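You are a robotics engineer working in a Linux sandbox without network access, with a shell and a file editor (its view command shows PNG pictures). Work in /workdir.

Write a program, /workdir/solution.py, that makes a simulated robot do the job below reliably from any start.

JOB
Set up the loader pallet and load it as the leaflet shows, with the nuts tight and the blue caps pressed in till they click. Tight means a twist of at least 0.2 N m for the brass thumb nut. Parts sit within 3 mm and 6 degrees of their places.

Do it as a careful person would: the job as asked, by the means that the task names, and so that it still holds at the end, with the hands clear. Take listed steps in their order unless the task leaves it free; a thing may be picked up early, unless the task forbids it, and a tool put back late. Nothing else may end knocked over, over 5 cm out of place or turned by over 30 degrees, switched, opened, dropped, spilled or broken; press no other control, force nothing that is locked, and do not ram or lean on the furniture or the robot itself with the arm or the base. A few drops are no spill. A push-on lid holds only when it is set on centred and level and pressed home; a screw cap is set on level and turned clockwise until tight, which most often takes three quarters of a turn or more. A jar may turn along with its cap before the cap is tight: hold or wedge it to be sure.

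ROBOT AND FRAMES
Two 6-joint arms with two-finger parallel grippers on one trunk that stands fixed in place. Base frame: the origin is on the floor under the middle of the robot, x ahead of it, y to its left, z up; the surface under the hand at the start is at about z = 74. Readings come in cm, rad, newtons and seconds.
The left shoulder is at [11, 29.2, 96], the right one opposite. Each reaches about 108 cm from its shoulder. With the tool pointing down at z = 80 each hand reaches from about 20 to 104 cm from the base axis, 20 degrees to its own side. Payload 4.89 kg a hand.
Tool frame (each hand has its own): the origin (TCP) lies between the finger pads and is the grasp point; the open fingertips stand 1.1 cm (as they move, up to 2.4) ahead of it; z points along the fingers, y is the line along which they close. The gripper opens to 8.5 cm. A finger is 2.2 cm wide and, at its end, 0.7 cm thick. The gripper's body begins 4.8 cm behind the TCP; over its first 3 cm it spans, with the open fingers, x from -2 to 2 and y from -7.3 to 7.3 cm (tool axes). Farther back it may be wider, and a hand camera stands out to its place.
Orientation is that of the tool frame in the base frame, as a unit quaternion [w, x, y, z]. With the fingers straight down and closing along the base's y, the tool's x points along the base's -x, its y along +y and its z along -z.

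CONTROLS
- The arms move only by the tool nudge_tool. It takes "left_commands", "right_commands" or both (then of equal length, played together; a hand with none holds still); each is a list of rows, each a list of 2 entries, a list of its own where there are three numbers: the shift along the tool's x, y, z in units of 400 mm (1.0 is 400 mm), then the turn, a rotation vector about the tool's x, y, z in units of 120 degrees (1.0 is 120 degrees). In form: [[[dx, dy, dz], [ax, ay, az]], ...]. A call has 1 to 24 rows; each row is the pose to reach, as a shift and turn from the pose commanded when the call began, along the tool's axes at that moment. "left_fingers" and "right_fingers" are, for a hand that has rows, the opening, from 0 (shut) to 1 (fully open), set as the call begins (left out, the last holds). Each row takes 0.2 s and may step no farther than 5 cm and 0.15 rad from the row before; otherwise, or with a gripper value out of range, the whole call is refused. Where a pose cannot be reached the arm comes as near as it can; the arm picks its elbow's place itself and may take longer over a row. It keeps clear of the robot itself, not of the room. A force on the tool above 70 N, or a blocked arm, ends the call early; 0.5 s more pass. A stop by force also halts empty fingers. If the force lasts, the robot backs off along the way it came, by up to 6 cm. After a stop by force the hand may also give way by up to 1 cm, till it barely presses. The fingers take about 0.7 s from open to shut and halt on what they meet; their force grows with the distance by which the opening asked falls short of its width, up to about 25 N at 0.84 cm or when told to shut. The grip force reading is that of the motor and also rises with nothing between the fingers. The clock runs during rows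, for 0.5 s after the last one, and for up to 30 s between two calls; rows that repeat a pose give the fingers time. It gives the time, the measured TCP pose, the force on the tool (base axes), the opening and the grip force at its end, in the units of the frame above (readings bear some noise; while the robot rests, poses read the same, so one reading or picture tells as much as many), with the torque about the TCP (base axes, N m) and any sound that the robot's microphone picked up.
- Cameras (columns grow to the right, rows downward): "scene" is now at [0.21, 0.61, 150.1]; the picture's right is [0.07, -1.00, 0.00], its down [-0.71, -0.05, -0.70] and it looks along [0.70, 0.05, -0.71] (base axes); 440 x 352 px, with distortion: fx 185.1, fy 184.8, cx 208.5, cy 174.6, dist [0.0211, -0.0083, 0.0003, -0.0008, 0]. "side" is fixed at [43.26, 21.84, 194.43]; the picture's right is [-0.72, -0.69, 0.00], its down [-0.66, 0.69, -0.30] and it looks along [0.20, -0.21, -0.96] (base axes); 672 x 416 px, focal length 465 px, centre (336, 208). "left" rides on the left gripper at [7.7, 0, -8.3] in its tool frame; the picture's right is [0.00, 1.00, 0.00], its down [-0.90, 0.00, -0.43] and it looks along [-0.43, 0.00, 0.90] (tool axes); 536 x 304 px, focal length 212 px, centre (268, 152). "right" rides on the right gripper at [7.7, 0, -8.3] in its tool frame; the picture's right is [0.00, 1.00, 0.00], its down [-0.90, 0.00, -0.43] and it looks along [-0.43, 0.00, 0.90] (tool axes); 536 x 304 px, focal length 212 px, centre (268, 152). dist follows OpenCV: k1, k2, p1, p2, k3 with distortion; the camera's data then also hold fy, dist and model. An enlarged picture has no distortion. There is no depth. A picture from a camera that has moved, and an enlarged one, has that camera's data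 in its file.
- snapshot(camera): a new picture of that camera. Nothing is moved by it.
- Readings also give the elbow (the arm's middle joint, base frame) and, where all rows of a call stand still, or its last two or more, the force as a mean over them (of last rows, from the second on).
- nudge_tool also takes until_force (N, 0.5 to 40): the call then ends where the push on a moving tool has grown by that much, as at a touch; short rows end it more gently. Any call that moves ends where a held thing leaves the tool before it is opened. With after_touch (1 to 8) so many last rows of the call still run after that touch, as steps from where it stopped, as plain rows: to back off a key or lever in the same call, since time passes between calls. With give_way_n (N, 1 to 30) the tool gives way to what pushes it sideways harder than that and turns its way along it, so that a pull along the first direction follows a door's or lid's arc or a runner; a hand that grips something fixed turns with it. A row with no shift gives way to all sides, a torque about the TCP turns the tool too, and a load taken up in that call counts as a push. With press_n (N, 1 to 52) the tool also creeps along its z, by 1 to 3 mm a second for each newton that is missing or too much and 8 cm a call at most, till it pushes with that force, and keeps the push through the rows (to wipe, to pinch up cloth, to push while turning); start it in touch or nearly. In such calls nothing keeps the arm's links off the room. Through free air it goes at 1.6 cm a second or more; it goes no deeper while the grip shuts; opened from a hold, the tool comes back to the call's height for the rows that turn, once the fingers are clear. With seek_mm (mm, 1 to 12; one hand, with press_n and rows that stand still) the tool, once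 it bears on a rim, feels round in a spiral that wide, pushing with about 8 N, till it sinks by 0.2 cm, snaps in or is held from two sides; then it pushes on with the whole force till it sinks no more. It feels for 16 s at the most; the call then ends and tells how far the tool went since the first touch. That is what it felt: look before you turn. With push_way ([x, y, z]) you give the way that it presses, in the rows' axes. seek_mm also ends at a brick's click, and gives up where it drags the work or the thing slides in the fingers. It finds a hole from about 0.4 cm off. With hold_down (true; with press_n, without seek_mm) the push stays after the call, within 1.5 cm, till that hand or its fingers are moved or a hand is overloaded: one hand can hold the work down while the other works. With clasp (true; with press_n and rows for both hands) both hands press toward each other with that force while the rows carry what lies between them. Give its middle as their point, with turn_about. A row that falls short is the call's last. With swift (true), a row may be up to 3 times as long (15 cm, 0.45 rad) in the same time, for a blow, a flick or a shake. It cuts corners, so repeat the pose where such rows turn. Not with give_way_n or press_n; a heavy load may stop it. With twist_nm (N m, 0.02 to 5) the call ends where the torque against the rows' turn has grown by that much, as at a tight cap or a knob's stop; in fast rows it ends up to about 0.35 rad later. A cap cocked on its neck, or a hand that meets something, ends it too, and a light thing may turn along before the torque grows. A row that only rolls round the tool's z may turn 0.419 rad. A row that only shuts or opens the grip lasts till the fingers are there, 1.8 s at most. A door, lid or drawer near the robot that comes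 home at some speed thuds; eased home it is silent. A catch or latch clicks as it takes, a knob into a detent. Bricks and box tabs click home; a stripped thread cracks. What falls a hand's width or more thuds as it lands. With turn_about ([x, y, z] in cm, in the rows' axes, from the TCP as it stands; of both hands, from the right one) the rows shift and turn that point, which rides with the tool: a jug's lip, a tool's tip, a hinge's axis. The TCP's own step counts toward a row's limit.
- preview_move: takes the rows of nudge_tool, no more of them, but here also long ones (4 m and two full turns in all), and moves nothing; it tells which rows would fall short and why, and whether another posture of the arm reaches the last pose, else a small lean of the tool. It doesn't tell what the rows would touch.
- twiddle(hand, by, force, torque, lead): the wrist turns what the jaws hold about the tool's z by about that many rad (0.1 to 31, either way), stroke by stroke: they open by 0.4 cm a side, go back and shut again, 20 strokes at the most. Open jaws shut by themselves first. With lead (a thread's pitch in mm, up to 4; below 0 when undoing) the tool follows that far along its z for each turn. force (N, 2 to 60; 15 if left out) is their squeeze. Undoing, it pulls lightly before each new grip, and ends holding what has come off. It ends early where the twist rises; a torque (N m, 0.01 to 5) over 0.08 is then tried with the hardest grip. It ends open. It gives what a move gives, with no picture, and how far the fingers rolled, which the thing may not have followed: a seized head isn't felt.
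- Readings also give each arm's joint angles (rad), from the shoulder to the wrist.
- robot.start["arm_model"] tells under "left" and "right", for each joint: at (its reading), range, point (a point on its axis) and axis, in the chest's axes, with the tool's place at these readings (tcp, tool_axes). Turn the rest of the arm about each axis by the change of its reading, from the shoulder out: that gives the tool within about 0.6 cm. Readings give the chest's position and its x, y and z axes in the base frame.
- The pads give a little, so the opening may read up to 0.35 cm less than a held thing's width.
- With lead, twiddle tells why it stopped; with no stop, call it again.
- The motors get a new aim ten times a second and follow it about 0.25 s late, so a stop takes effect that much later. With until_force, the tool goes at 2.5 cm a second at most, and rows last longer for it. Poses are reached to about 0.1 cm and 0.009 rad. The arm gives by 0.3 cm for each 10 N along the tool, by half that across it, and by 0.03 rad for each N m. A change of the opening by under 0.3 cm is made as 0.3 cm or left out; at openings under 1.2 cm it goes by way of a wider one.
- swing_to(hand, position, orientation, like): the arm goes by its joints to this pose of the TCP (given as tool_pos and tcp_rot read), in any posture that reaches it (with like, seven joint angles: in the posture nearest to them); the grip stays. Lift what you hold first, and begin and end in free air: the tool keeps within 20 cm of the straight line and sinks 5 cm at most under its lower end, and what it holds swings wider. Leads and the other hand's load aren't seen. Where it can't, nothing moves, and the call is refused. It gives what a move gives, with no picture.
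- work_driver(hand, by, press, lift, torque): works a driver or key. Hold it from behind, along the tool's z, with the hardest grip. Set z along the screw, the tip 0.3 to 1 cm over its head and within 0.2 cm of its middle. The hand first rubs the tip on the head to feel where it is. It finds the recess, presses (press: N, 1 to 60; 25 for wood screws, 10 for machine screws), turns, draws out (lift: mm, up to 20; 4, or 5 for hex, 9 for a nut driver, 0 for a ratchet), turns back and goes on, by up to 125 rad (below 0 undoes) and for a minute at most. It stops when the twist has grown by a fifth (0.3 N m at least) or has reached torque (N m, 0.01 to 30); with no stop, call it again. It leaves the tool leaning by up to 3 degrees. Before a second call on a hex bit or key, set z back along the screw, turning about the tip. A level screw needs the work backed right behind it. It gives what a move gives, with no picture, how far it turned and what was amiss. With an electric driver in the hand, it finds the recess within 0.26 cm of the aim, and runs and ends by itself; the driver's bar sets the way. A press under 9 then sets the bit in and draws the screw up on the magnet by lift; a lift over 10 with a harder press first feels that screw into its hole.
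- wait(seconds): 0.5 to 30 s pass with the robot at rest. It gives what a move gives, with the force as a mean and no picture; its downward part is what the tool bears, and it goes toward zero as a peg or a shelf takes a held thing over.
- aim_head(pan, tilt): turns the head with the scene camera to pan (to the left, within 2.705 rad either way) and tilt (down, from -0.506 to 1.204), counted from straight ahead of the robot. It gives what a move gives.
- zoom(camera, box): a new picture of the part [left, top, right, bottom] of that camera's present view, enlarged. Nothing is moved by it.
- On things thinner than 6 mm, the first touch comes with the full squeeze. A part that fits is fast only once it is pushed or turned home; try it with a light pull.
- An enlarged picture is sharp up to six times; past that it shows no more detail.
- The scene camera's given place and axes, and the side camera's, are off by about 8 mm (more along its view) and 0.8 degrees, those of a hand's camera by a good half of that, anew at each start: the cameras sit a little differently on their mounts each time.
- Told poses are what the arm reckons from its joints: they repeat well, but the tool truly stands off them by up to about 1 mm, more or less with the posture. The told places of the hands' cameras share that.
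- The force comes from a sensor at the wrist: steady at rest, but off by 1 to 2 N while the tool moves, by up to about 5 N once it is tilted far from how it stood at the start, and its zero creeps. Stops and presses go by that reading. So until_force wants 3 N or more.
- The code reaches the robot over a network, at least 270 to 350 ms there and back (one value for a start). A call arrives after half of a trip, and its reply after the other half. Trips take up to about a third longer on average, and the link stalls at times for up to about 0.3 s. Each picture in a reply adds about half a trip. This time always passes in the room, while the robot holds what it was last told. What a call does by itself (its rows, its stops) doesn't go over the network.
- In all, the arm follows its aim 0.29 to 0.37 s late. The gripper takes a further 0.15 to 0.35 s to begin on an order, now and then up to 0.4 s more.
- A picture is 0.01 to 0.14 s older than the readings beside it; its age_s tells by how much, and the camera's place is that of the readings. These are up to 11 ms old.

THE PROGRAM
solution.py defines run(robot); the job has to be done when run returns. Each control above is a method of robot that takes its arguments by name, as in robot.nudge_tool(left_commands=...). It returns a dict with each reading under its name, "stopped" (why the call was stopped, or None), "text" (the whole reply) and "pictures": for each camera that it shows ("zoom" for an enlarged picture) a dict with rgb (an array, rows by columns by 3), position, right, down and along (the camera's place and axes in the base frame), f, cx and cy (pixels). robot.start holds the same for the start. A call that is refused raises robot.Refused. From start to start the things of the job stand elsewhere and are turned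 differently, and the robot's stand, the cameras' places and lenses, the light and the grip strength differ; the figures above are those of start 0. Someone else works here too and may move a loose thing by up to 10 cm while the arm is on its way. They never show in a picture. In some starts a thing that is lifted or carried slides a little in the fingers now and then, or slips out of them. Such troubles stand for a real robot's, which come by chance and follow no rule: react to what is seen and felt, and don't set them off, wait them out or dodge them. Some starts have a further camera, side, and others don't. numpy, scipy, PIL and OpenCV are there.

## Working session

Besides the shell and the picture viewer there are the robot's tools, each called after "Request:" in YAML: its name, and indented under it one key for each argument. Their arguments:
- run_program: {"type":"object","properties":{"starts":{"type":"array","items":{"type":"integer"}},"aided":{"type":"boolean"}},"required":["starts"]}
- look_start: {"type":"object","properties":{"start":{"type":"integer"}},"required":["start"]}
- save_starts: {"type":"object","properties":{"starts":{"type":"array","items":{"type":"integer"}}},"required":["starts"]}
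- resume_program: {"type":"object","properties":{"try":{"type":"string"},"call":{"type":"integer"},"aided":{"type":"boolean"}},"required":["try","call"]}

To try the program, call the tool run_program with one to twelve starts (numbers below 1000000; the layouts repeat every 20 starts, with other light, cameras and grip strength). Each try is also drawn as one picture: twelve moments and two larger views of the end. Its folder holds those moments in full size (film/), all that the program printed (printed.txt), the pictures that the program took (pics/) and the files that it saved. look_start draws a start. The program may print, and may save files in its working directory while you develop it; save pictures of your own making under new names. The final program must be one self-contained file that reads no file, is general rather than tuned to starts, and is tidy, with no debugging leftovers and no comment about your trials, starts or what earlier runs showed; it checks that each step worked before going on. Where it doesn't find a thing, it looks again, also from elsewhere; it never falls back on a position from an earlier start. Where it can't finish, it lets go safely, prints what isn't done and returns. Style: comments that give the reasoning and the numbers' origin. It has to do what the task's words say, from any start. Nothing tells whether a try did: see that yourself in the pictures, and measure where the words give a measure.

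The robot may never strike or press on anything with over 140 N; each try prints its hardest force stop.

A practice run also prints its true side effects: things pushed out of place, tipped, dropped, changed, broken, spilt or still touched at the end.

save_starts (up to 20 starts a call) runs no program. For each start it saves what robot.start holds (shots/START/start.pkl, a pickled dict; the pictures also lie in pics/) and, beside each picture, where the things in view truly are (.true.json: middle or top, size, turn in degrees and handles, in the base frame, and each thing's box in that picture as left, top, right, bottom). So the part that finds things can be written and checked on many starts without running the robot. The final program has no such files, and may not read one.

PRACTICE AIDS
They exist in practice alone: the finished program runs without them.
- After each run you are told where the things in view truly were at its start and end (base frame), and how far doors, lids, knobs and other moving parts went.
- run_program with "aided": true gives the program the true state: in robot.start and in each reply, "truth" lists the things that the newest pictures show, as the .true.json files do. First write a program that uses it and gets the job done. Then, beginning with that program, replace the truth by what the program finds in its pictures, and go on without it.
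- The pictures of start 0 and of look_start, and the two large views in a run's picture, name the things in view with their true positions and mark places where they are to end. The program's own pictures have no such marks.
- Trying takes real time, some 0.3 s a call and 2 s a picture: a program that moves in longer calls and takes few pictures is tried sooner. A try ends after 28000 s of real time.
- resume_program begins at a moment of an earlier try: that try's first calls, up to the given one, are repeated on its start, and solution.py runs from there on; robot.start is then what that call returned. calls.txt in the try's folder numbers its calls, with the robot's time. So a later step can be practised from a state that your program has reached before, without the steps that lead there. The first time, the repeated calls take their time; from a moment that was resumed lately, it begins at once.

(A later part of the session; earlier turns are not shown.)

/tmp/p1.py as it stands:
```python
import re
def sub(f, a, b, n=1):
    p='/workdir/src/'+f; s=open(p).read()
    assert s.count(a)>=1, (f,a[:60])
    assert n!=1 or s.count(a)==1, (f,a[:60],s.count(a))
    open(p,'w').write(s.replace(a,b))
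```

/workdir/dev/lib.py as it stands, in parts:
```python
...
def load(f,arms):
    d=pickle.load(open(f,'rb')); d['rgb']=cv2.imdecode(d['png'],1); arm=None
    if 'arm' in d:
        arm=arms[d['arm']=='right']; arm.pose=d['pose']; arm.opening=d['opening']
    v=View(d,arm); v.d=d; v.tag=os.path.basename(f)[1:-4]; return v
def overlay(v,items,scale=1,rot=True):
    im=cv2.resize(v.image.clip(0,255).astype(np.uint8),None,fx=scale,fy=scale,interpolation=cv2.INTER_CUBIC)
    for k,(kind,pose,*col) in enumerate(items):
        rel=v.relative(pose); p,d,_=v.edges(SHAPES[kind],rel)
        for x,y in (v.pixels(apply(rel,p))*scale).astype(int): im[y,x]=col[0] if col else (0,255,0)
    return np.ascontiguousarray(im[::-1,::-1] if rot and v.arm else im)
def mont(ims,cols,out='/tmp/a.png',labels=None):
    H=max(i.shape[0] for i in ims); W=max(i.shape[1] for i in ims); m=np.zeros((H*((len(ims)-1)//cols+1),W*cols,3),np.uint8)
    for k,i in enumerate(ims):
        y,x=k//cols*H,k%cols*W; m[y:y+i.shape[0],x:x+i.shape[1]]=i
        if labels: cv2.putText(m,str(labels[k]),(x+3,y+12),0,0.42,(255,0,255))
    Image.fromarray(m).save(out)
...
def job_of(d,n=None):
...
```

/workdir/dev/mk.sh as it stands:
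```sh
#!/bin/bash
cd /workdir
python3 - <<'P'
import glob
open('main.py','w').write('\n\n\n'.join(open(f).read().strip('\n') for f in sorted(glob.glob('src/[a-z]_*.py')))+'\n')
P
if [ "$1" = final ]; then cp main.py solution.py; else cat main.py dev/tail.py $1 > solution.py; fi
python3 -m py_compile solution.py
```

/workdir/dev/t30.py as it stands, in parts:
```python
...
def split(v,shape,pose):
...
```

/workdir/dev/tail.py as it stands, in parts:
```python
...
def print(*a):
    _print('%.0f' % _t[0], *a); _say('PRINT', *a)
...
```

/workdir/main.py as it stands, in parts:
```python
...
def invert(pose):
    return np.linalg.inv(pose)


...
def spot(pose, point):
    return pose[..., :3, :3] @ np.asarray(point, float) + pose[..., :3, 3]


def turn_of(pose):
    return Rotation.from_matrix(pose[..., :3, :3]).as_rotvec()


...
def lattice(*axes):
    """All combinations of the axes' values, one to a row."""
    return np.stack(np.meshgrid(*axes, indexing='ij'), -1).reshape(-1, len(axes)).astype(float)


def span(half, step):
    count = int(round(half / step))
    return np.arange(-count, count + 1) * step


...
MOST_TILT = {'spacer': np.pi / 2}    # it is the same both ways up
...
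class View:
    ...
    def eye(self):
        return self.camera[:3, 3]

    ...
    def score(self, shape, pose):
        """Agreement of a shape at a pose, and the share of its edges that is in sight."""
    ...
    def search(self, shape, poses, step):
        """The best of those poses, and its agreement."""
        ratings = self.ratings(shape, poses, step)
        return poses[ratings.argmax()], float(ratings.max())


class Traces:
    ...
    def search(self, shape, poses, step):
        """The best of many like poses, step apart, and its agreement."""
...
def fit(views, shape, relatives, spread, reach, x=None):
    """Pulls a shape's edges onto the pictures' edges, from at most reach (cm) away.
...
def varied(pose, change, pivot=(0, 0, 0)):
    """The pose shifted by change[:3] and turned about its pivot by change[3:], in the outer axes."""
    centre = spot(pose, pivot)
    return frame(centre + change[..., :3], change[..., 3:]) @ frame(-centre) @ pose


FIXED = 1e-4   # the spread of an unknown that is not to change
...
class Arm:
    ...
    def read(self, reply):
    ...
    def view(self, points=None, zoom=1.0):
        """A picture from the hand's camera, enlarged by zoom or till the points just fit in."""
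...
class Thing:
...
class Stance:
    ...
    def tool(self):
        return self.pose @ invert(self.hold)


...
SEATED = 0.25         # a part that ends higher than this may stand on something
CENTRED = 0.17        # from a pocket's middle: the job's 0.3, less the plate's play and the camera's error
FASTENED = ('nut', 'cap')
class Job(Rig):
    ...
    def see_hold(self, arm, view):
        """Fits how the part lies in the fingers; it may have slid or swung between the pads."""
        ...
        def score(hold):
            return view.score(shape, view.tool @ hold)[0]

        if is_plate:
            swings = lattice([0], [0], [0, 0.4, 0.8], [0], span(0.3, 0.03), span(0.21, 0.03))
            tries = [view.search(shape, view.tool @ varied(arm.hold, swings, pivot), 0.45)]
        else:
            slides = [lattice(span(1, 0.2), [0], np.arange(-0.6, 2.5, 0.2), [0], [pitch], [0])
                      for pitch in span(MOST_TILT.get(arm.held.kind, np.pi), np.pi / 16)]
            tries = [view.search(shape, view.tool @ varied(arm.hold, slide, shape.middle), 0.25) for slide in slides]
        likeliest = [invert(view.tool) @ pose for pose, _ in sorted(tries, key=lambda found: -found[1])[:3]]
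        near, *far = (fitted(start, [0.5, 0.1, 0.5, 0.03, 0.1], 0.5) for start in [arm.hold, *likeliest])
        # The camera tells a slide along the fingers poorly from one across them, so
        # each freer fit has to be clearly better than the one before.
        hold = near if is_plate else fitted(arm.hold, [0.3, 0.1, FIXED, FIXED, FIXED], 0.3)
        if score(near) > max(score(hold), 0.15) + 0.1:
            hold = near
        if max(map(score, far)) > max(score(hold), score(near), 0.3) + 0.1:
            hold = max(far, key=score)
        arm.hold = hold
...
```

View /workdir/runs/024_start53/film.png

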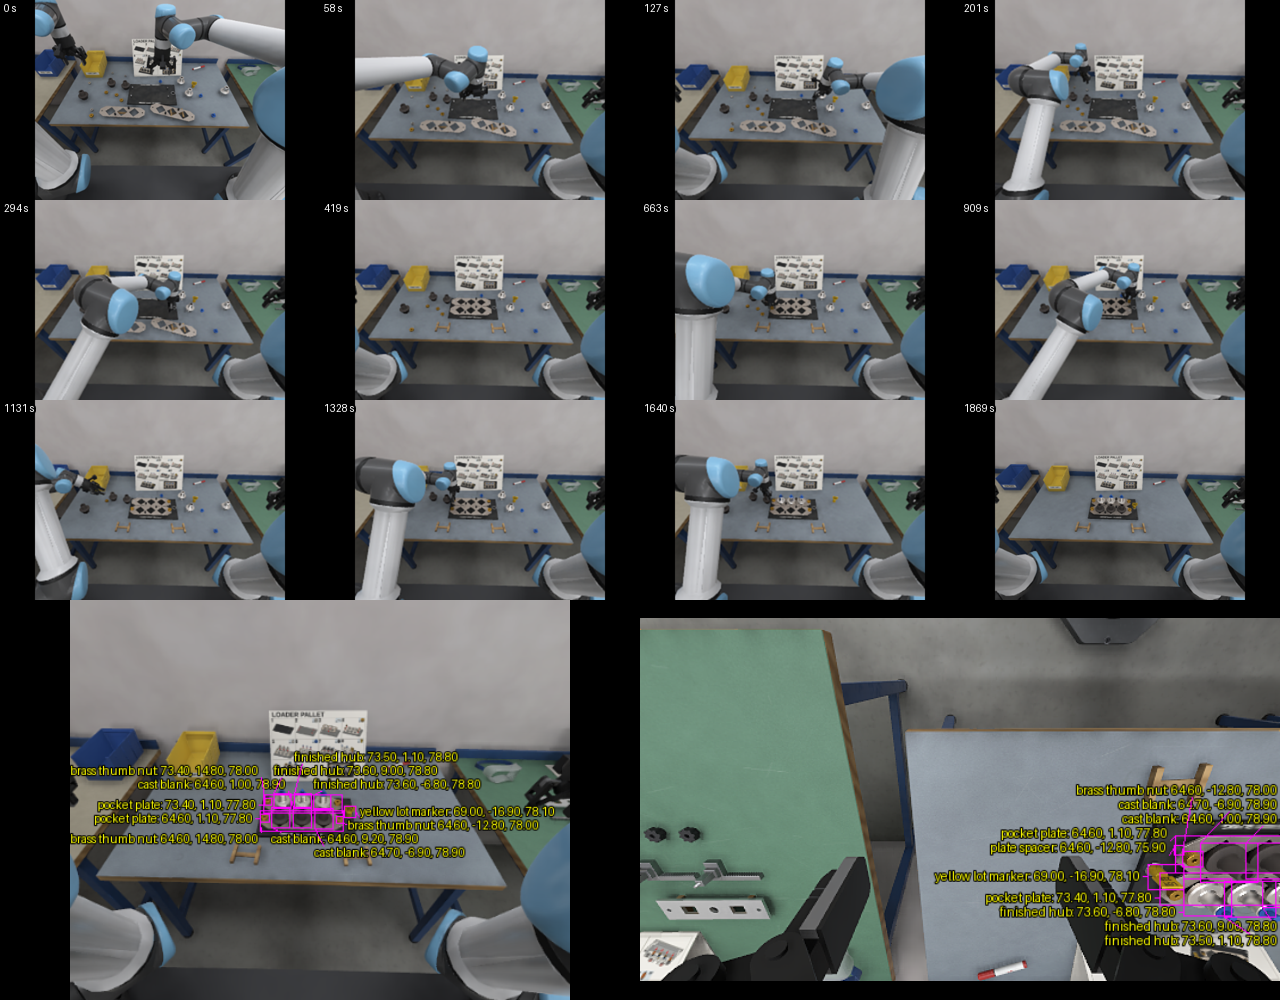

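```bash
cd /workdir/dev; grep -n MOST_TILT ../src/*.py; cat > t44.py <<'P'
from lib import *
J=job_of('024_start53',134)
v=load(glob.glob('../runs/024_start53/v134*.pkl')[0],J.arms); arm=v.arm; arm.hold=v.d['hold']; arm.held=Thing('blank',np.eye(4))
shape=arm.held.shape; pivot=invert(arm.hold)[:3,3]
ps=span(MOST_TILT.get(arm.held.kind, np.pi), np.pi / 16)
slides = [lattice(span(1, 0.2), [0], np.arange(-0.6, 2.5, 0.2), [0], [pitch], [0]) for pitch in ps]
tries = [v.search(shape, v.tool @ varied(arm.hold, slide, shape.middle), 0.25) for slide in slides]
def fitted(start, spread, reach):
    spread = [*spread, FIXED]
    x = fit([v], shape, lambda x: [invert(arm.mount) @ varied(start, x, pivot)], spread, reach)
    return varied(start, x, pivot)
for p,(pose,s) in zip(ps,tries):
    h=invert(v.tool)@pose; f=fitted(h,[0.5, 0.1, 0.5, 0.03, 0.1], 0.5)
    print(round(p,2),round(s,2),spot(h,shape.middle)-spot(arm.hold,shape.middle),np.round(v.score(shape,v.tool@f),2),spot(f,shape.middle)-spot(arm.hold,shape.middle))
mont([overlay(v,[]),overlay(v,[('blank',v.tool@arm.hold)])],2)
P
python3 t44.py
```

```text
../src/a_geometry.py:315:MOST_TILT = {'spacer': np.pi / 2}    # it is the same both ways up
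../src/a_geometry.py:321:    for tilt, roll in itertools.product(np.arange(0, MOST_TILT.get(kind, np.pi) + 0.01, np.pi / 12), rolls):
../src/h_job.py:43:                      for pitch in span(MOST_TILT.get(arm.held.kind, np.pi), np.pi / 16)]
-3.14 0.59 [ 0.  -0.   0.8] [0.38 0.73] [0.02 0.02 0.81]
-2.95 0.58 [-0.2 -0.   2. ] [0.43 0.77] [0.03 0.01 1.72]
-2.75 0.39 [ 0.4 -0.   1.8] [0.25 0.79] [0.29 0.02 1.85]
-2.55 0.37 [1.  0.  1.2] [0.24 0.82] [1.17 0.   0.95]
-2.36 0.39 [0.8 0.  2.4] [0.15 0.86] [0.69 0.02 2.78]
-2.16 0.42 [0.8 0.  1.4] [0.17 0.82] [ 0.73 -0.07  1.3 ]
-1.96 0.19 [ 0.6 -0.   2.2] [0.16 0.85] [ 0.65 -0.01  1.91]
-1.77 0.23 [-0.4  0.  -0.4] [0.15 0.67] [-0.13  0.03 -0.66]
-1.57 0.23 [-0.4  0.  -0.2] [0.19 0.8 ] [-0.27  0.   -0.13]
-1.37 0.21 [-1.  0.  2.] [0.19 0.88] [-0.81 -0.03  1.68]
-1.18 0.26 [-1.   0.  -0.6] [0.16 0.77] [-1.08  0.02 -0.4 ]
-0.98 0.36 [-1.   0.  -0.4] [0.23 0.88] [-1.25  0.02 -0.11]
-0.79 0.4 [-1.   0.   0.6] [0.18 0.92] [-1.01  0.01  0.52]
-0.59 0.29 [-0.4  0.  -0.4] [0.2  0.91] [-0.29  0.03 -0.34]
-0.39 0.47 [ 0.2 -0.   0. ] [0.29 0.94] [ 0.36  0.04 -0.11]
-0.2 0.44 [0.2 0.  0.6] [0.36 0.94] [0.2  0.01 0.33]
0.0 0.53 [-0.2  0.   1. ] [0.58 0.91] [-0.07  0.02  0.79]
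0.2 0.49 [-0.2  0.   2. ] [0.28 0.97] [-0.01  0.02  1.83]
0.39 0.4 [-0.2  0.   2.4] [0.22 0.97] [-0.39  0.    2.35]
0.59 0.28 [ 0.4 -0.   2.4] [0.17 1.  ] [0.25 0.   2.46]
0.79 0.31 [ 0.6 -0.   0.6] [0.16 0.98] [0.62 0.01 0.63]
0.98 0.21 [ 0.8 -0.   0.6] [0.16 1.  ] [0.71 0.   0.69]
1.18 0.17 [-1.   0.   1.2] [0.22 0.94] [-0.68  0.    0.98]
1.37 0.26 [1.  0.  0.6] [0.14 1.  ] [1.16 0.   0.41]
1.57 0.22 [-0.6 -0.   1.8] [0.15 0.93] [-0.37  0.01  1.51]
1.77 0.22 [ 0.2 -0.   0.8] [0.14 0.88] [-0.06 -0.06  0.87]
1.96 0.35 [-0.8 -0.  -0.6] [0.21 0.74] [-0.44  0.04 -0.86]
2.16 0.32 [-0.6  0.  -0.4] [0.24 0.75] [-0.31  0.09 -0.59]
2.36 0.37 [-0.2  0.  -0.2] [0.24 0.91] [-0.01  0.08 -0.39]
2.55 0.36 [-0.   0.   0.8] [0.25 0.9 ] [-0.05 -0.02  0.7 ]
2.75 0.43 [ 0.  -0.  -0.4] [0.21 0.88] [-0.02 -0.   -0.58]
2.95 0.49 [-1.   0.   1.2] [0.27 0.69] [-0.85  0.01  1.01]
3.14 0.59 [ 0.  -0.   0.8] [0.38 0.73] [0.02 0.02 0.81]
```

View /tmp/a.png

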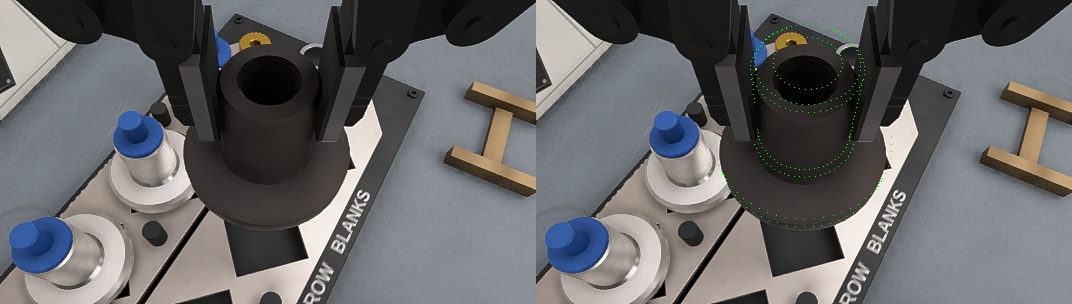

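```bash
cd /workdir; python3 - <<'P'
exec(open('/tmp/p1.py').read())
sub('h_job.py','''        likeliest = [invert(view.tool) @ pose for pose, _ in sorted(tries, key=lambda found: -found[1])[:3]]
''','''        unswung = tries.pop(len(tries) // 2)
        likeliest = [invert(view.tool) @ pose for pose, _ in [unswung, *sorted(tries, key=lambda each: -each[1])[:3]]]
''')
sub('h_job.py','CENTRED = 0.17 ','CENTRED = 0.13 ')
P
dev/mk.sh; awk 'length>120' main.py; cd dev; cat > t45.py <<'P'
from lib import *
import sys,re
for d in sys.argv[1:]:
    log=open(f'../runs/{d}/moves.txt').read()
    for f in sorted(glob.glob(f'../runs/{d}/v*_place.pkl')+glob.glob(f'../runs/{d}/v*_set_aside.pkl')):
        n=int(os.path.basename(f)[1:4]); J=job_of(d,n); v=load(f,J.arms); arm=v.arm
        m=re.search(r'HOLD %s (\w+) \[(.*?)\] \[(.*?)\]'%v.tag,log)
        if not m: continue
        old=float(m.group(3).split()[1]); first=float(m.group(3).split()[0])
        if first>0.55: continue
        arm.hold=v.d['hold']; arm.held=Thing(v.d['held'],np.eye(4)); arm.grip=lambda *a:None
        h0=arm.hold; J.see_hold(arm,v); s=v.score(arm.held.shape,v.tool@arm.hold)[0]
        if abs(s-old)>0.02: print(d,v.tag,arm.held.kind,m.group(2),old,'->',round(s,2),np.degrees(turn_of(arm.hold@invert(h0))))
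P
(python3 t45.py 021_start4{0,1,2,3,4,5,6,7,8,9} 024_start53 > /tmp/o1 2>&1 & python3 t45.py 022_start5{0,1,2,3,4,5,6,7,8,9} > /tmp/o2 2>&1; wait); cat /tmp/o1 /tmp/o2
```

```text
024_start53 134_place blank    0.8     0.02    8.19   -0.01 -168.84    0.13 0.43 -> 0.58 [0.21 0.15 0.  ]
022_start51 081_place cap 0.1  0.01 0.   0.   0.   0.   0.56 -> 0.7 [ 0.15  2.03 -0.  ]
```

```bash
cd /workdir; cp -r src dev/snap/026; tail -3 solution.py | cut -c1-100
```

```text
_wrap(Job, 'unscrew', lambda m, r, self, arm, nut, o: _say('UNSCREW', nut.pose[:3, 3]))
_wrap(Job, 'reopen', lambda m, r, self, things: _say('REOPEN', [s.kind for s in self.sites if not s.
_wrap(Job, 'review', lambda m, r, self, put, site: site.kind in LARGE and _say('SHIFT', put.target.k
```

Request:
run_program:
  starts: [60,61,62,63,64,65,66,67,68,69]

```text
start 60: the program ran to its end; ended at 1649 s after 626 calls; force stops 0; side effects: none; picture: runs/025_start60/film.png
truly, at the start (base frame, cm): plate spacer middle [62.2, 45.6, 74.8], turned 7.0 degrees; plate spacer middle [67.1, 23.7, 74.8], turned 174.0 degrees; plate spacer middle [96.5, 35.9, 74.8], turned 52.0 degrees; plate spacer middle [61.1, 35.8, 74.7], turned 92.0 degrees; pocket plate middle [63.8, 45.5, 76.0], turned -113.0 degrees; pocket plate middle [59.9, -21.7, 76.5], turned -80.0 degrees; cast blank middle [84.8, 24.3, 77.7], turned -99.0 degrees; finished hub middle [91.1, -24.2, 77.6], turned -26.0 degrees; cast blank middle [100.3, 27.2, 77.7], turned -14.0 degrees; finished hub middle [91.0, -34.0, 77.6], turned 81.0 degrees; cast blank middle [85.7, 42.0, 77.7], turned -91.0 degrees; finished hub middle [82.9, -44.1, 77.6], turned 92.0 degrees; yellow lot marker middle [63.0, -43.7, 76.9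], turned 95.0 degrees; brass thumb nut middle [93.2, 40.3, 74.8], turned -87.0 degrees; brass thumb nut middle [63.9, 3.9, 74.8], turned 88.0 degrees; brass thumb nut middle [92.3, 52.8, 74.8], turned 81.0 degrees
truly, at the end (base frame, cm): plate spacer middle [74.7, -12.8, 75.9], turned -56.0 degrees; plate spacer middle [83.4, 14.8, 75.9], turned 146.0 degrees; plate spacer middle [74.6, 14.8, 75.9], turned 23.0 degrees; plate spacer middle [83.4, -12.8, 75.9], turned 172.0 degrees; pocket plate middle [74.6, 1.0, 77.8], turned -90.0 degrees; pocket plate middle [83.4, 0.9, 77.8], turned -90.0 degrees; cast blank middle [74.5, 1.0, 78.9], turned -117.0 degrees; finished hub middle [83.4, 0.9, 78.8], turned -13.0 degrees; cast blank middle [74.6, -7.0, 78.9], turned -34.0 degrees; finished hub middle [83.5, 8.9, 78.8], turned 110.0 degrees; cast blank middle [74.6, 9.1, 78.9], turned -121.0 degrees; finished hub middle [83.4, -7.1, 78.8], turned 125.0 degrees; yellow lot marker middle [79.0, -16.9, 78.1], turned 90.0 degrees; brass thumb nut middle [83.4, 14.8, 78.0], turned -75.0 degrees; brass thumb nut middle [74.6, -12.8, 78.0], turned 54.0 degrees; brass thumb nut middle [83.4, -12.8, 78.0], turned 32.0 degrees
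257 a spacer has left the fingers
403 a spacer has left the fingers
524 a plate has left the fingers
1648 done

start 61: the program ran to its end; ended at 1440 s after 566 calls; force stops 0; side effects: none; picture: runs/025_start61/film.png
truly, at the start (base frame, cm): plate spacer middle [62.3, 33.5, 74.8], turned 170.0 degrees; plate spacer middle [52.0, 41.7, 74.8], turned 26.0 degrees; plate spacer middle [89.6, 28.3, 74.8], turned 95.0 degrees; plate spacer middle [93.8, 24.5, 74.8], turned 110.0 degrees; pocket plate middle [48.6, 28.1, 75.9], turned 115.0 degrees; pocket plate middle [59.9, -9.1, 76.3], turned -156.0 degrees; cast blank middle [76.2, 19.2, 77.7], turned 132.0 degrees; finished hub middle [85.0, -56.1, 77.6], turned 174.0 degrees; cast blank middle [74.1, 31.2, 77.7], turned -116.0 degrees; finished hub middle [57.9, -34.3, 77.6], turned -32.0 degrees; cast blank middle [73.6, 45.7, 77.7], turned 41.0 degrees; finished hub middle [54.8, -47.2, 77.6], turned -62.0 degrees; yellow lot marker middle [72.0, -29.6, 76.9], turned 76.0 degrees; brass thumb nut middle [81.1, 10.7, 74.8], turned -158.0 degrees; brass thumb nut middle [63.9, 42.5, 74.8], turned 162.0 degrees; brass thumb nut middle [67.0, 22.5, 74.8], turned -101.0 degrees
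truly, at the end (base frame, cm): plate spacer middle [64.6, -17.8, 75.9], turned 141.0 degrees; plate spacer middle [73.4, -17.8, 75.9], turned -4.0 degrees; plate spacer middle [64.6, 9.8, 75.9], turned 80.0 degrees; plate spacer middle [73.4, 9.9, 75.9], turned 125.0 degrees; pocket plate middle [64.6, -3.9, 77.8], turned 90.0 degrees; pocket plate middle [73.4, -3.9, 77.8], turned 90.0 degrees; cast blank middle [64.6, -11.9, 78.9], turned 105.0 degrees; finished hub middle [73.4, -12.0, 78.8], turned -159.0 degrees; cast blank middle [64.6, -3.9, 78.9], turned -143.0 degrees; finished hub middle [73.4, 4.1, 78.8], turned -5.0 degrees; cast blank middle [64.6, 4.1, 78.9], turned 9.0 degrees; finished hub middle [73.4, -4.0, 78.8], turned -21.0 degrees; yellow lot marker middle [69.0, -22.0, 78.1], turned 90.0 degrees; brass thumb nut middle [73.4, -17.8, 78.0], turned -175.0 degrees; brass thumb nut middle [73.4, 9.8, 78.0], turned -100.0 degrees; brass thumb nut middle [64.6, -17.8, 78.0], turned -172.0 degrees
737 a nut did not take the thread
1440 done

start 62: the program ran to its end; ended at 1465 s after 584 calls; force stops 0; side effects: none; picture: runs/025_start62/film.png
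truly, at the start (base frame, cm): plate spacer middle [71.0, 46.9, 74.8], turned -72.0 degrees; plate spacer middle [82.4, 14.4, 74.8], turned -22.0 degrees; plate spacer middle [87.1, 14.3, 74.8], turned 136.0 degrees; plate spacer middle [91.1, 23.7, 74.8], turned 89.0 degrees; pocket plate middle [52.8, 14.6, 76.1], turned -94.0 degrees; pocket plate middle [56.4, -27.0, 76.5], turned -85.0 degrees; cast blank middle [80.0, 21.2, 77.7], turned -95.0 degrees; finished hub middle [77.5, -30.0, 77.6], turned -54.0 degrees; cast blank middle [84.2, 48.2, 77.7], turned 42.0 degrees; finished hub middle [96.9, -41.2, 77.6], turned -148.0 degrees; cast blank middle [70.8, 22.5, 77.7], turned -7.0 degrees; finished hub middle [80.3, -43.3, 77.6], turned 7.0 degrees; yellow lot marker middle [60.2, -48.9, 76.9], turned -1.0 degrees; brass thumb nut middle [51.3, -7.3, 74.8], turned -173.0 degrees; brass thumb nut middle [63.5, 39.2, 74.8], turned 153.0 degrees; brass thumb nut middle [66.2, 33.7, 74.8], turned 61.0 degrees
truly, at the end (base frame, cm): plate spacer middle [69.6, 9.8, 75.9], turned -102.0 degrees; plate spacer middle [78.4, -17.8, 75.9], turned -22.0 degrees; plate spacer middle [69.6, -17.8, 75.9], turned 106.0 degrees; plate spacer middle [78.3, 9.8, 75.9], turned 104.0 degrees; pocket plate middle [69.6, -4.1, 77.8], turned -90.0 degrees; pocket plate middle [78.3, -4.0, 77.8], turned -90.0 degrees; cast blank middle [69.5, -4.1, 78.9], turned -110.0 degrees; finished hub middle [78.3, -12.1, 78.8], turned -39.0 degrees; cast blank middle [69.7, 4.0, 78.9], turned 12.0 degrees; finished hub middle [78.4, 3.9, 78.8], turned -118.0 degrees; cast blank middle [69.6, -12.1, 78.9], turned -37.0 degrees; finished hub middle [78.4, -4.1, 78.8], turned 36.0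 degrees; yellow lot marker middle [74.0, -21.9, 78.1], turned 90.0 degrees; brass thumb nut middle [69.6, -17.8, 78.0], turned 155.0 degrees; brass thumb nut middle [78.4, 9.8, 78.0], turned -178.0 degrees; brass thumb nut middle [78.4, -17.8, 78.0], turned -2.0 degrees
1465 done

start 63: the program ran to its end; ended at 2273 s after 800 calls; force stops 0; side effects: none; picture: runs/025_start63/film.png
truly, at the start (base frame, cm): plate spacer middle [68.0, 17.9, 74.8], turned -39.0 degrees; plate spacer middle [55.1, 36.4, 74.8], turned -172.0 degrees; plate spacer middle [78.8, 42.0, 74.8], turned -46.0 degrees; plate spacer middle [76.4, 35.7, 74.8], turned -23.0 degrees; pocket plate middle [45.6, 11.6, 76.5], turned 80.0 degrees; pocket plate middle [47.7, -22.0, 76.5], turned -95.0 degrees; cast blank middle [47.5, 40.7, 77.7], turned 104.0 degrees; finished hub middle [75.8, -30.2, 77.6], turned -147.0 degrees; cast blank middle [70.4, 27.0, 77.7], turned -98.0 degrees; finished hub middle [78.4, -51.2, 77.6], turned 78.0 degrees; cast blank middle [59.4, 48.9, 77.7], turned -103.0 degrees; finished hub middle [52.3, -48.2, 77.6], turned -2.0 degrees; yellow lot marker middle [62.9, -46.7, 76.9], turned 180.0 degrees; brass thumb nut middle [73.8, 16.8, 74.8], turned 4.0 degrees; brass thumb nut middle [59.2, 29.3, 74.8], turned -104.0 degrees; brass thumb nut middle [59.5, 19.4, 74.8], turned 174.0 degrees
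truly, at the end (base frame, cm): plate spacer middle [68.4, 9.8, 75.9], turned -25.0 degrees; plate spacer middle [59.6, 9.8, 75.9], turned 158.0 degrees; plate spacer middle [68.4, -17.8, 75.9], turned -77.0 degrees; plate spacer middle [59.6, -17.8, 75.9], turned -63.0 degrees; pocket plate middle [59.6, -4.0, 77.8], turned 90.0 degrees; pocket plate middle [68.4, -4.1, 77.8], turned -90.0 degrees; cast blank middle [59.6, -12.0, 78.9], turned 57.0 degrees; finished hub middle [68.5, -12.0, 78.8], turned -132.0 degrees; cast blank middle [59.7, -4.0, 78.9], turned -131.0 degrees; finished hub middle [68.5, 3.9, 78.8], turned 124.0 degrees; cast blank middle [59.7, 4.1, 78.9], turned -146.0 degrees; finished hub middle [68.4, -4.0, 78.8], turned 41.0 degrees; yellow lot marker middle [64.0, -21.9, 78.1], turned 90.0 degrees; brass thumb nut middle [68.4, -17.8, 78.0], turned 66.0 degrees; brass thumb nut middle [68.4, 9.8, 78.0], turned -38.0 degrees; brass thumb nut middle [59.6, 9.8, 78.0], turned 146.0 degrees
230 a spacer was missed by the fingers
486 a nut has left the fingers
1634 a marker has left the fingers
1752 a marker has left the fingers
2064 a marker has left the fingers
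2273 done

start 64: the program ran to its end; ended at 1464 s after 617 calls; force stops 0; side effects: none; picture: runs/025_start64/film.png
truly, at the start (base frame, cm): plate spacer middle [55.6, 23.3, 74.8], turned -165.0 degrees; plate spacer middle [69.5, 22.0, 74.8], turned 129.0 degrees; plate spacer middle [79.3, 23.0, 74.8], turned 103.0 degrees; plate spacer middle [75.8, 18.8, 74.8], turned -45.0 degrees; pocket plate middle [43.8, 9.7, 76.5], turned -101.0 degrees; pocket plate middle [45.8, -23.0, 76.5], turned -90.0 degrees; cast blank middle [48.2, 41.5, 77.7], turned 79.0 degrees; finished hub middle [79.2, -36.8, 77.6], turned -102.0 degrees; cast blank middle [69.6, 32.8, 77.7], turned 38.0 degrees; finished hub middle [44.8, -44.7, 77.6], turned 155.0 degrees; cast blank middle [62.1, 49.2, 77.7], turned -45.0 degrees; finished hub middle [54.2, -59.7, 77.6], turned 143.0 degrees; yellow lot marker middle [57.8, -33.4, 76.9], turned 89.0 degrees; brass thumb nut middle [62.9, 20.8, 74.8], turned 44.0 degrees; brass thumb nut middle [89.4, 23.7, 74.8], turned 92.0 degrees; brass thumb nut middle [43.3, 32.2, 74.8], turned 1.0 degrees
truly, at the end (base frame, cm): plate spacer middle [68.4, -17.8, 75.9], turned -180.0 degrees; plate spacer middle [59.6, 9.8, 75.9], turned 113.0 degrees; plate spacer middle [68.4, 9.8, 75.9], turned 118.0 degrees; plate spacer middle [59.6, -17.8, 75.9], turned -75.0 degrees; pocket plate middle [59.6, -4.0, 77.8], turned -90.0 degrees; pocket plate middle [68.4, -4.1, 77.8], turned -90.0 degrees; cast blank middle [59.5, -12.1, 78.9], turned 20.0 degrees; finished hub middle [68.4, 3.9, 78.8], turned -72.0 degrees; cast blank middle [59.6, 4.1, 78.9], turned 9.0 degrees; finished hub middle [68.4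, -4.0, 78.8], turned -161.0 degrees; cast blank middle [59.6, -4.1, 78.9], turned -103.0 degrees; finished hub middle [68.4, -12.1, 78.8], turned -172.0 degrees; yellow lot marker middle [64.0, -21.9, 78.1], turned 90.0 degrees; brass thumb nut middle [59.6, 9.8, 78.0], turned 161.0 degrees; brass thumb nut middle [68.4, -17.8, 78.0], turned 46.0 degrees; brass thumb nut middle [59.6, -17.8, 78.0], turned 74.0 degrees
1464 done

start 65: the program ran to its end; ended at 1425 s after 566 calls; force stops 0; side effects: none; picture: runs/025_start65/film.png
truly, at the start (base frame, cm): plate spacer middle [77.7, 40.1, 74.8], turned -93.0 degrees; plate spacer middle [69.3, 24.9, 74.8], turned -111.0 degrees; plate spacer middle [90.6, 24.7, 74.8], turned 31.0 degrees; plate spacer middle [70.0, 34.8, 74.8], turned -122.0 degrees; pocket plate middle [60.5, 23.7, 76.5], turned -87.0 degrees; pocket plate middle [63.3, -12.8, 76.5], turned 99.0 degrees; cast blank middle [77.9, 24.2, 77.7], turned 86.0 degrees; finished hub middle [87.9, -32.1, 77.6], turned -23.0 degrees; cast blank middle [84.8, 36.3, 77.7], turned -81.0 degrees; finished hub middle [103.5, -37.8, 77.6], turned 164.0 degrees; cast blank middle [92.0, 17.0, 77.7], turned 10.0 degrees; finished hub middle [82.2, -48.1, 77.6], turned 153.0 degrees; yellow lot marker middle [82.8, -24.1, 76.9], turned 21.0 degrees; brass thumb nut middle [97.6, 37.4, 74.8], turned -72.0 degrees; brass thumb nut middle [101.6, 24.3, 74.8], turned 123.0 degrees; brass thumb nut middle [84.0, 48.4, 74.8], turned 94.0 degrees
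truly, at the end (base frame, cm): plate spacer middle [74.6, -12.8, 75.9], turned -108.0 degrees; plate spacer middle [83.4, 14.8, 75.9], turned -96.0 degrees; plate spacer middle [83.4, -12.8, 75.9], turned 31.0 degrees; plate spacer middle [74.6, 14.8, 75.9], turned -136.0 degrees; pocket plate middle [74.5, 1.0, 77.8], turned -90.0 degrees; pocket plate middle [83.5, 1.0, 77.8], turned 90.0 degrees; cast blank middle [74.5, 0.9, 78.9], turned 71.0 degrees; finished hub middle [83.5, 1.0, 78.8], turned 7.0 degrees; cast blank middle [74.5, 8.9, 78.9], turned -96.0 degrees; finished hub middle [83.4, 9.0, 78.8], turned -164.0 degrees; cast blank middle [74.6, -7.1, 78.9], turned -5.0 degrees; finished hub middle [83.5, -7.0, 78.8], turned -177.0 degrees; yellow lot marker middle [79.0, -16.9, 78.1], turned 90.0 degrees; brass thumb nut middle [83.4, 14.8, 78.0], turned -103.0 degrees; brass thumb nut middle [74.6, -12.8, 78.0], turned 93.0 degrees; brass thumb nut middle [74.6, 14.8, 78.0], turned 46.0 degrees
1424 done

start 66: the program ran to its end; ended at 1420 s after 586 calls; force stops 0; side effects: none; picture: runs/025_start66/film.png
truly, at the start (base frame, cm): plate spacer middle [73.3, 51.0, 74.8], turned -91.0 degrees; plate spacer middle [86.2, 19.0, 74.8], turned 50.0 degrees; plate spacer middle [68.1, 33.9, 74.8], turned -77.0 degrees; plate spacer middle [93.2, 24.1, 74.8], turned -18.0 degrees; pocket plate middle [58.6, 12.2, 76.5], turned -86.0 degrees; pocket plate middle [60.6, -20.9, 76.5], turned -94.0 degrees; cast blank middle [80.0, 37.1, 77.7], turned -107.0 degrees; finished hub middle [86.9, -31.1, 77.6], turned 2.0 degrees; cast blank middle [60.8, 36.2, 77.7], turned 111.0 degrees; finished hub middle [73.5, -31.4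, 77.6], turned -73.0 degrees; cast blank middle [90.6, 36.3, 77.7], turned 32.0 degrees; finished hub middle [75.9, -56.7, 77.6], turned 26.0 degrees; yellow lot marker middle [66.7, -43.6, 76.9], turned -80.0 degrees; brass thumb nut middle [80.7, 19.5, 74.8], turned -97.0 degrees; brass thumb nut middle [73.7, 27.1, 74.8], turned 36.0 degrees; brass thumb nut middle [83.1, 27.2, 74.8], turned 58.0 degrees
truly, at the end (base frame, cm): plate spacer middle [74.6, 9.8, 75.9], turned -121.0 degrees; plate spacer middle [74.6, -17.8, 75.9], turned 39.0 degrees; plate spacer middle [83.3, -17.8, 75.9], turned -168.0 degrees; plate spacer middle [83.4, 9.8, 75.9], turned -2.0 degrees; pocket plate middle [74.6, -3.9, 77.8], turned -90.0 degrees; pocket plate middle [83.4, -4.0, 77.8], turned -90.0 degrees; cast blank middle [74.6, -11.9, 78.9], turned -139.0 degrees; finished hub middle [83.5, -4.0, 78.8], turned 15.0 degrees; cast blank middle [74.6, 4.0, 78.9], turned 82.0 degrees; finished hub middle [83.4, 4.0, 78.8], turned -55.0 degrees; cast blank middle [74.6, -3.9, 78.9], turned 2.0 degrees; finished hub middle [83.5, -12.0, 78.8], turned 57.0 degrees; yellow lot marker middle [79.0, -21.9, 78.1], turned -90.0 degrees; brass thumb nut middle [74.6, 9.8, 78.0], turned 6.0 degrees; brass thumb nut middle [74.6, -17.8, 78.0], turned 63.0 degrees; brass thumb nut middle [83.4, 9.8, 78.0], turned 172.0 degrees
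286 a spacer has left the fingers
1420 done

start 67: the program ran to its end; ended at 1478 s after 590 calls; force stops 0; side effects: none; picture: runs/025_start67/film.png
truly, at the start (base frame, cm): plate spacer middle [89.5, 13.2, 74.8], turned 84.0 degrees; plate spacer middle [52.3, -12.9, 74.8], turned -40.0 degrees; plate spacer middle [89.5, 20.7, 74.8], turned 43.0 degrees; plate spacer middle [48.2, 25.8, 74.8], turned 159.0 degrees; pocket plate middle [49.0, 17.6, 76.6], turned 118.0 degrees; pocket plate middle [50.5, -32.3, 76.5], turned 102.0 degrees; cast blank middle [79.4, 34.4, 77.7], turned -173.0 degrees; finished hub middle [85.2, -45.3, 77.6], turned -31.0 degrees; cast blank middle [69.2, 18.2, 77.7], turned 19.0 degrees; finished hub middle [65.5, -56.0, 77.6], turned -107.0 degrees; cast blank middle [65.0, 35.9, 77.7], turned -178.0 degrees; finished hub middle [80.2, -59.8, 77.6], turned -73.0 degrees; yellow lot marker middle [71.1, -45.3, 76.9], turned 177.0 degrees; brass thumb nut middle [86.4, 3.1, 74.8], turned 131.0 degrees; brass thumb nut middle [59.9, 28.7, 74.8], turned 148.0 degrees; brass thumb nut middle [77.4, 12.0, 74.8], turned -78.0 degrees
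truly, at the end (base frame, cm): plate spacer middle [73.4, -0.2, 75.9], turned 99.0 degrees; plate spacer middle [73.4, -27.8, 75.9], turned -69.0 degrees; plate spacer middle [64.6, -0.2, 75.9], turned 27.0 degrees; plate spacer middle [64.6, -27.8, 75.9], turned 99.0 degrees; pocket plate middle [73.4, -14.0, 77.8], turned 90.0 degrees; pocket plate middle [64.6, -14.0, 77.8], turned 90.0 degrees; cast blank middle [64.6, -14.0, 78.9], turned 141.0 degrees; finished hub middle [73.3, -5.8, 78.8], turned 0.0 degrees; cast blank middle [64.6, -21.9, 78.9], turned -10.0 degrees; finished hub middle [73.4, -13.9, 78.8], turned -64.0 degrees; cast blank middle [64.6, -6.0, 78.9], turned 150.0 degrees; finished hub middle [73.4, -22.0, 78.8], turned -42.0 degrees; yellow lot marker middle [69.0, -31.9, 78.1], turned -90.0 degrees; brass thumb nut middle [64.6, -0.2, 78.0], turned 174.0 degrees; brass thumb nut middle [73.4, -0.2, 78.0], turned -124.0 degrees; brass thumb nut middle [73.4, -27.8, 78.0], turned -126.0 degrees
1478 done

start 68: the program ran to its end; ended at 1438 s after 562 calls; force stops 0; side effects: none; picture: runs/025_start68/film.png
truly, at the start (base frame, cm): plate spacer middle [93.7, -4.2, 74.8], turned -137.0 degrees; plate spacer middle [82.0, 40.9, 74.8], turned 76.0 degrees; plate spacer middle [86.7, 42.2, 74.8], turned -10.0 degrees; plate spacer middle [90.8, 38.4, 74.8], turned 160.0 degrees; pocket plate middle [63.4, 22.1, 76.0], turned -82.0 degrees; pocket plate middle [64.7, -19.3, 76.5], turned 46.0 degrees; cast blank middle [90.3, 10.2, 77.7], turned 107.0 degrees; finished hub middle [85.7, -32.1, 77.6], turned 22.0 degrees; cast blank middle [93.1, 23.7, 77.7], turned 46.0 degrees; finished hub middle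 [89.8, -43.9, 77.6], turned 124.0 degrees; cast blank middle [79.0, 12.9, 77.7], turned -105.0 degrees; finished hub middle [80.8, -61.0, 77.6], turned -50.0 degrees; yellow lot marker middle [94.5, -54.4, 76.9], turned 159.0 degrees; brass thumb nut middle [81.0, 36.4, 74.8], turned 33.0 degrees; brass thumb nut middle [54.0, -7.1, 74.8], turned 115.0 degrees; brass thumb nut middle [82.1, 22.7, 74.8], turned -159.0 degrees
truly, at the end (base frame, cm): plate spacer middle [83.4, -22.8, 75.9], turned -152.0 degrees; plate spacer middle [74.6, -22.8, 75.9], turned 46.0 degrees; plate spacer middle [83.4, 4.8, 75.9], turned -11.0 degrees; plate spacer middle [74.6, 4.8, 75.9], turned 130.0 degrees; pocket plate middle [83.4, -8.9, 77.8], turned 90.0 degrees; pocket plate middle [74.6, -9.0, 77.8], turned 90.0 degrees; cast blank middle [74.6, -17.1, 78.9], turned 89.0 degrees; finished hub middle [83.5, -9.0, 78.8], turned 39.0 degrees; cast blank middle [74.6, -1.0, 78.9], turned 31.0 degrees; finished hub middle [83.4, -0.9, 78.8], turned 154.0 degrees; cast blank middle [74.6, -9.1, 78.9], turned -120.0 degrees; finished hub middle [83.4, -17.0, 78.8], turned -19.0 degrees; yellow lot marker middle [79.0, -26.9, 78.1], turned 90.0 degrees; brass thumb nut middle [83.4, -22.8, 78.0], turned -44.0 degrees; brass thumb nut middle [74.6, -22.8, 78.0], turned 83.0 degrees; brass thumb nut middle [83.4, 4.8, 78.0], turned -115.0 degrees
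1364 a marker does not show where it stands
1437 done

start 69: the program ran to its end; ended at 1499 s after 592 calls; force stops 0; side effects: none; picture: runs/025_start69/film.png
truly, at the start (base frame, cm): plate spacer middle [38.9, -6.8, 74.8], turned 0.0 degrees; plate spacer middle [59.5, 11.8, 74.8], turned 93.0 degrees; plate spacer middle [41.9, 39.3, 74.8], turned 163.0 degrees; plate spacer middle [51.8, 31.2, 74.8], turned 55.0 degrees; pocket plate middle [44.1, 12.1, 76.4], turned -83.0 degrees; pocket plate middle [46.5, -21.0, 76.5], turned 89.0 degrees; cast blank middle [68.6, 12.8, 77.7], turned 88.0 degrees; finished hub middle [71.0, -32.2, 77.6], turned 34.0 degrees; cast blank middle [55.7, 23.2, 77.7], turned 83.0 degrees; finished hub middle [60.3, -47.2, 77.6], turned 15.0 degrees; cast blank middle [66.0, 41.1, 77.7], turned 172.0 degrees; finished hub middle [54.5, -65.4, 77.6], turned 12.0 degrees; yellow lot marker middle [38.5, -40.0, 76.9], turned -6.0 degrees; brass thumb nut middle [53.5, 14.1, 74.8], turned 140.0 degrees; brass thumb nut middle [74.3, 4.4, 74.8], turned -81.0 degrees; brass thumb nut middle [78.5, 20.7, 74.8], turned 125.0 degrees
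truly, at the end (base frame, cm): plate spacer middle [54.6, -22.8, 75.9], turned -1.0 degrees; plate spacer middle [63.4, -22.8, 75.9], turned 67.0 degrees; plate spacer middle [54.6, 4.8, 75.9], turned 103.0 degrees; plate spacer middle [63.4, 4.8, 75.9], turned 25.0 degrees; pocket plate middle [54.6, -8.9, 77.8], turned -90.0 degrees; pocket plate middle [63.4, -9.0, 77.8], turned 90.0 degrees; cast blank middle [54.6, -9.0, 78.9], turned 72.0 degrees; finished hub middle [63.4, -17.1, 78.8], turned 49.0 degrees; cast blank middle [54.6, -17.0, 78.9], turned 52.0 degrees; finished hub middle [63.5, -1.0, 78.8], turned 60.0 degrees; cast blank middle [54.6, -0.9, 78.9], turned 127.0 degrees; finished hub middle [63.5, -9.0, 78.8], turned 71.0 degrees; yellow lot marker middle [59.1, -26.9, 78.1], turned 90.0 degrees; brass thumb nut middle [63.4, 4.8, 78.0], turned -166.0 degrees; brass thumb nut middle [54.6, -22.8, 78.0], turned -112.0 degrees; brass thumb nut middle [63.4, -22.8, 78.0], turned -145.0 degrees
342 a spacer was missed by the fingers
1498 done
```

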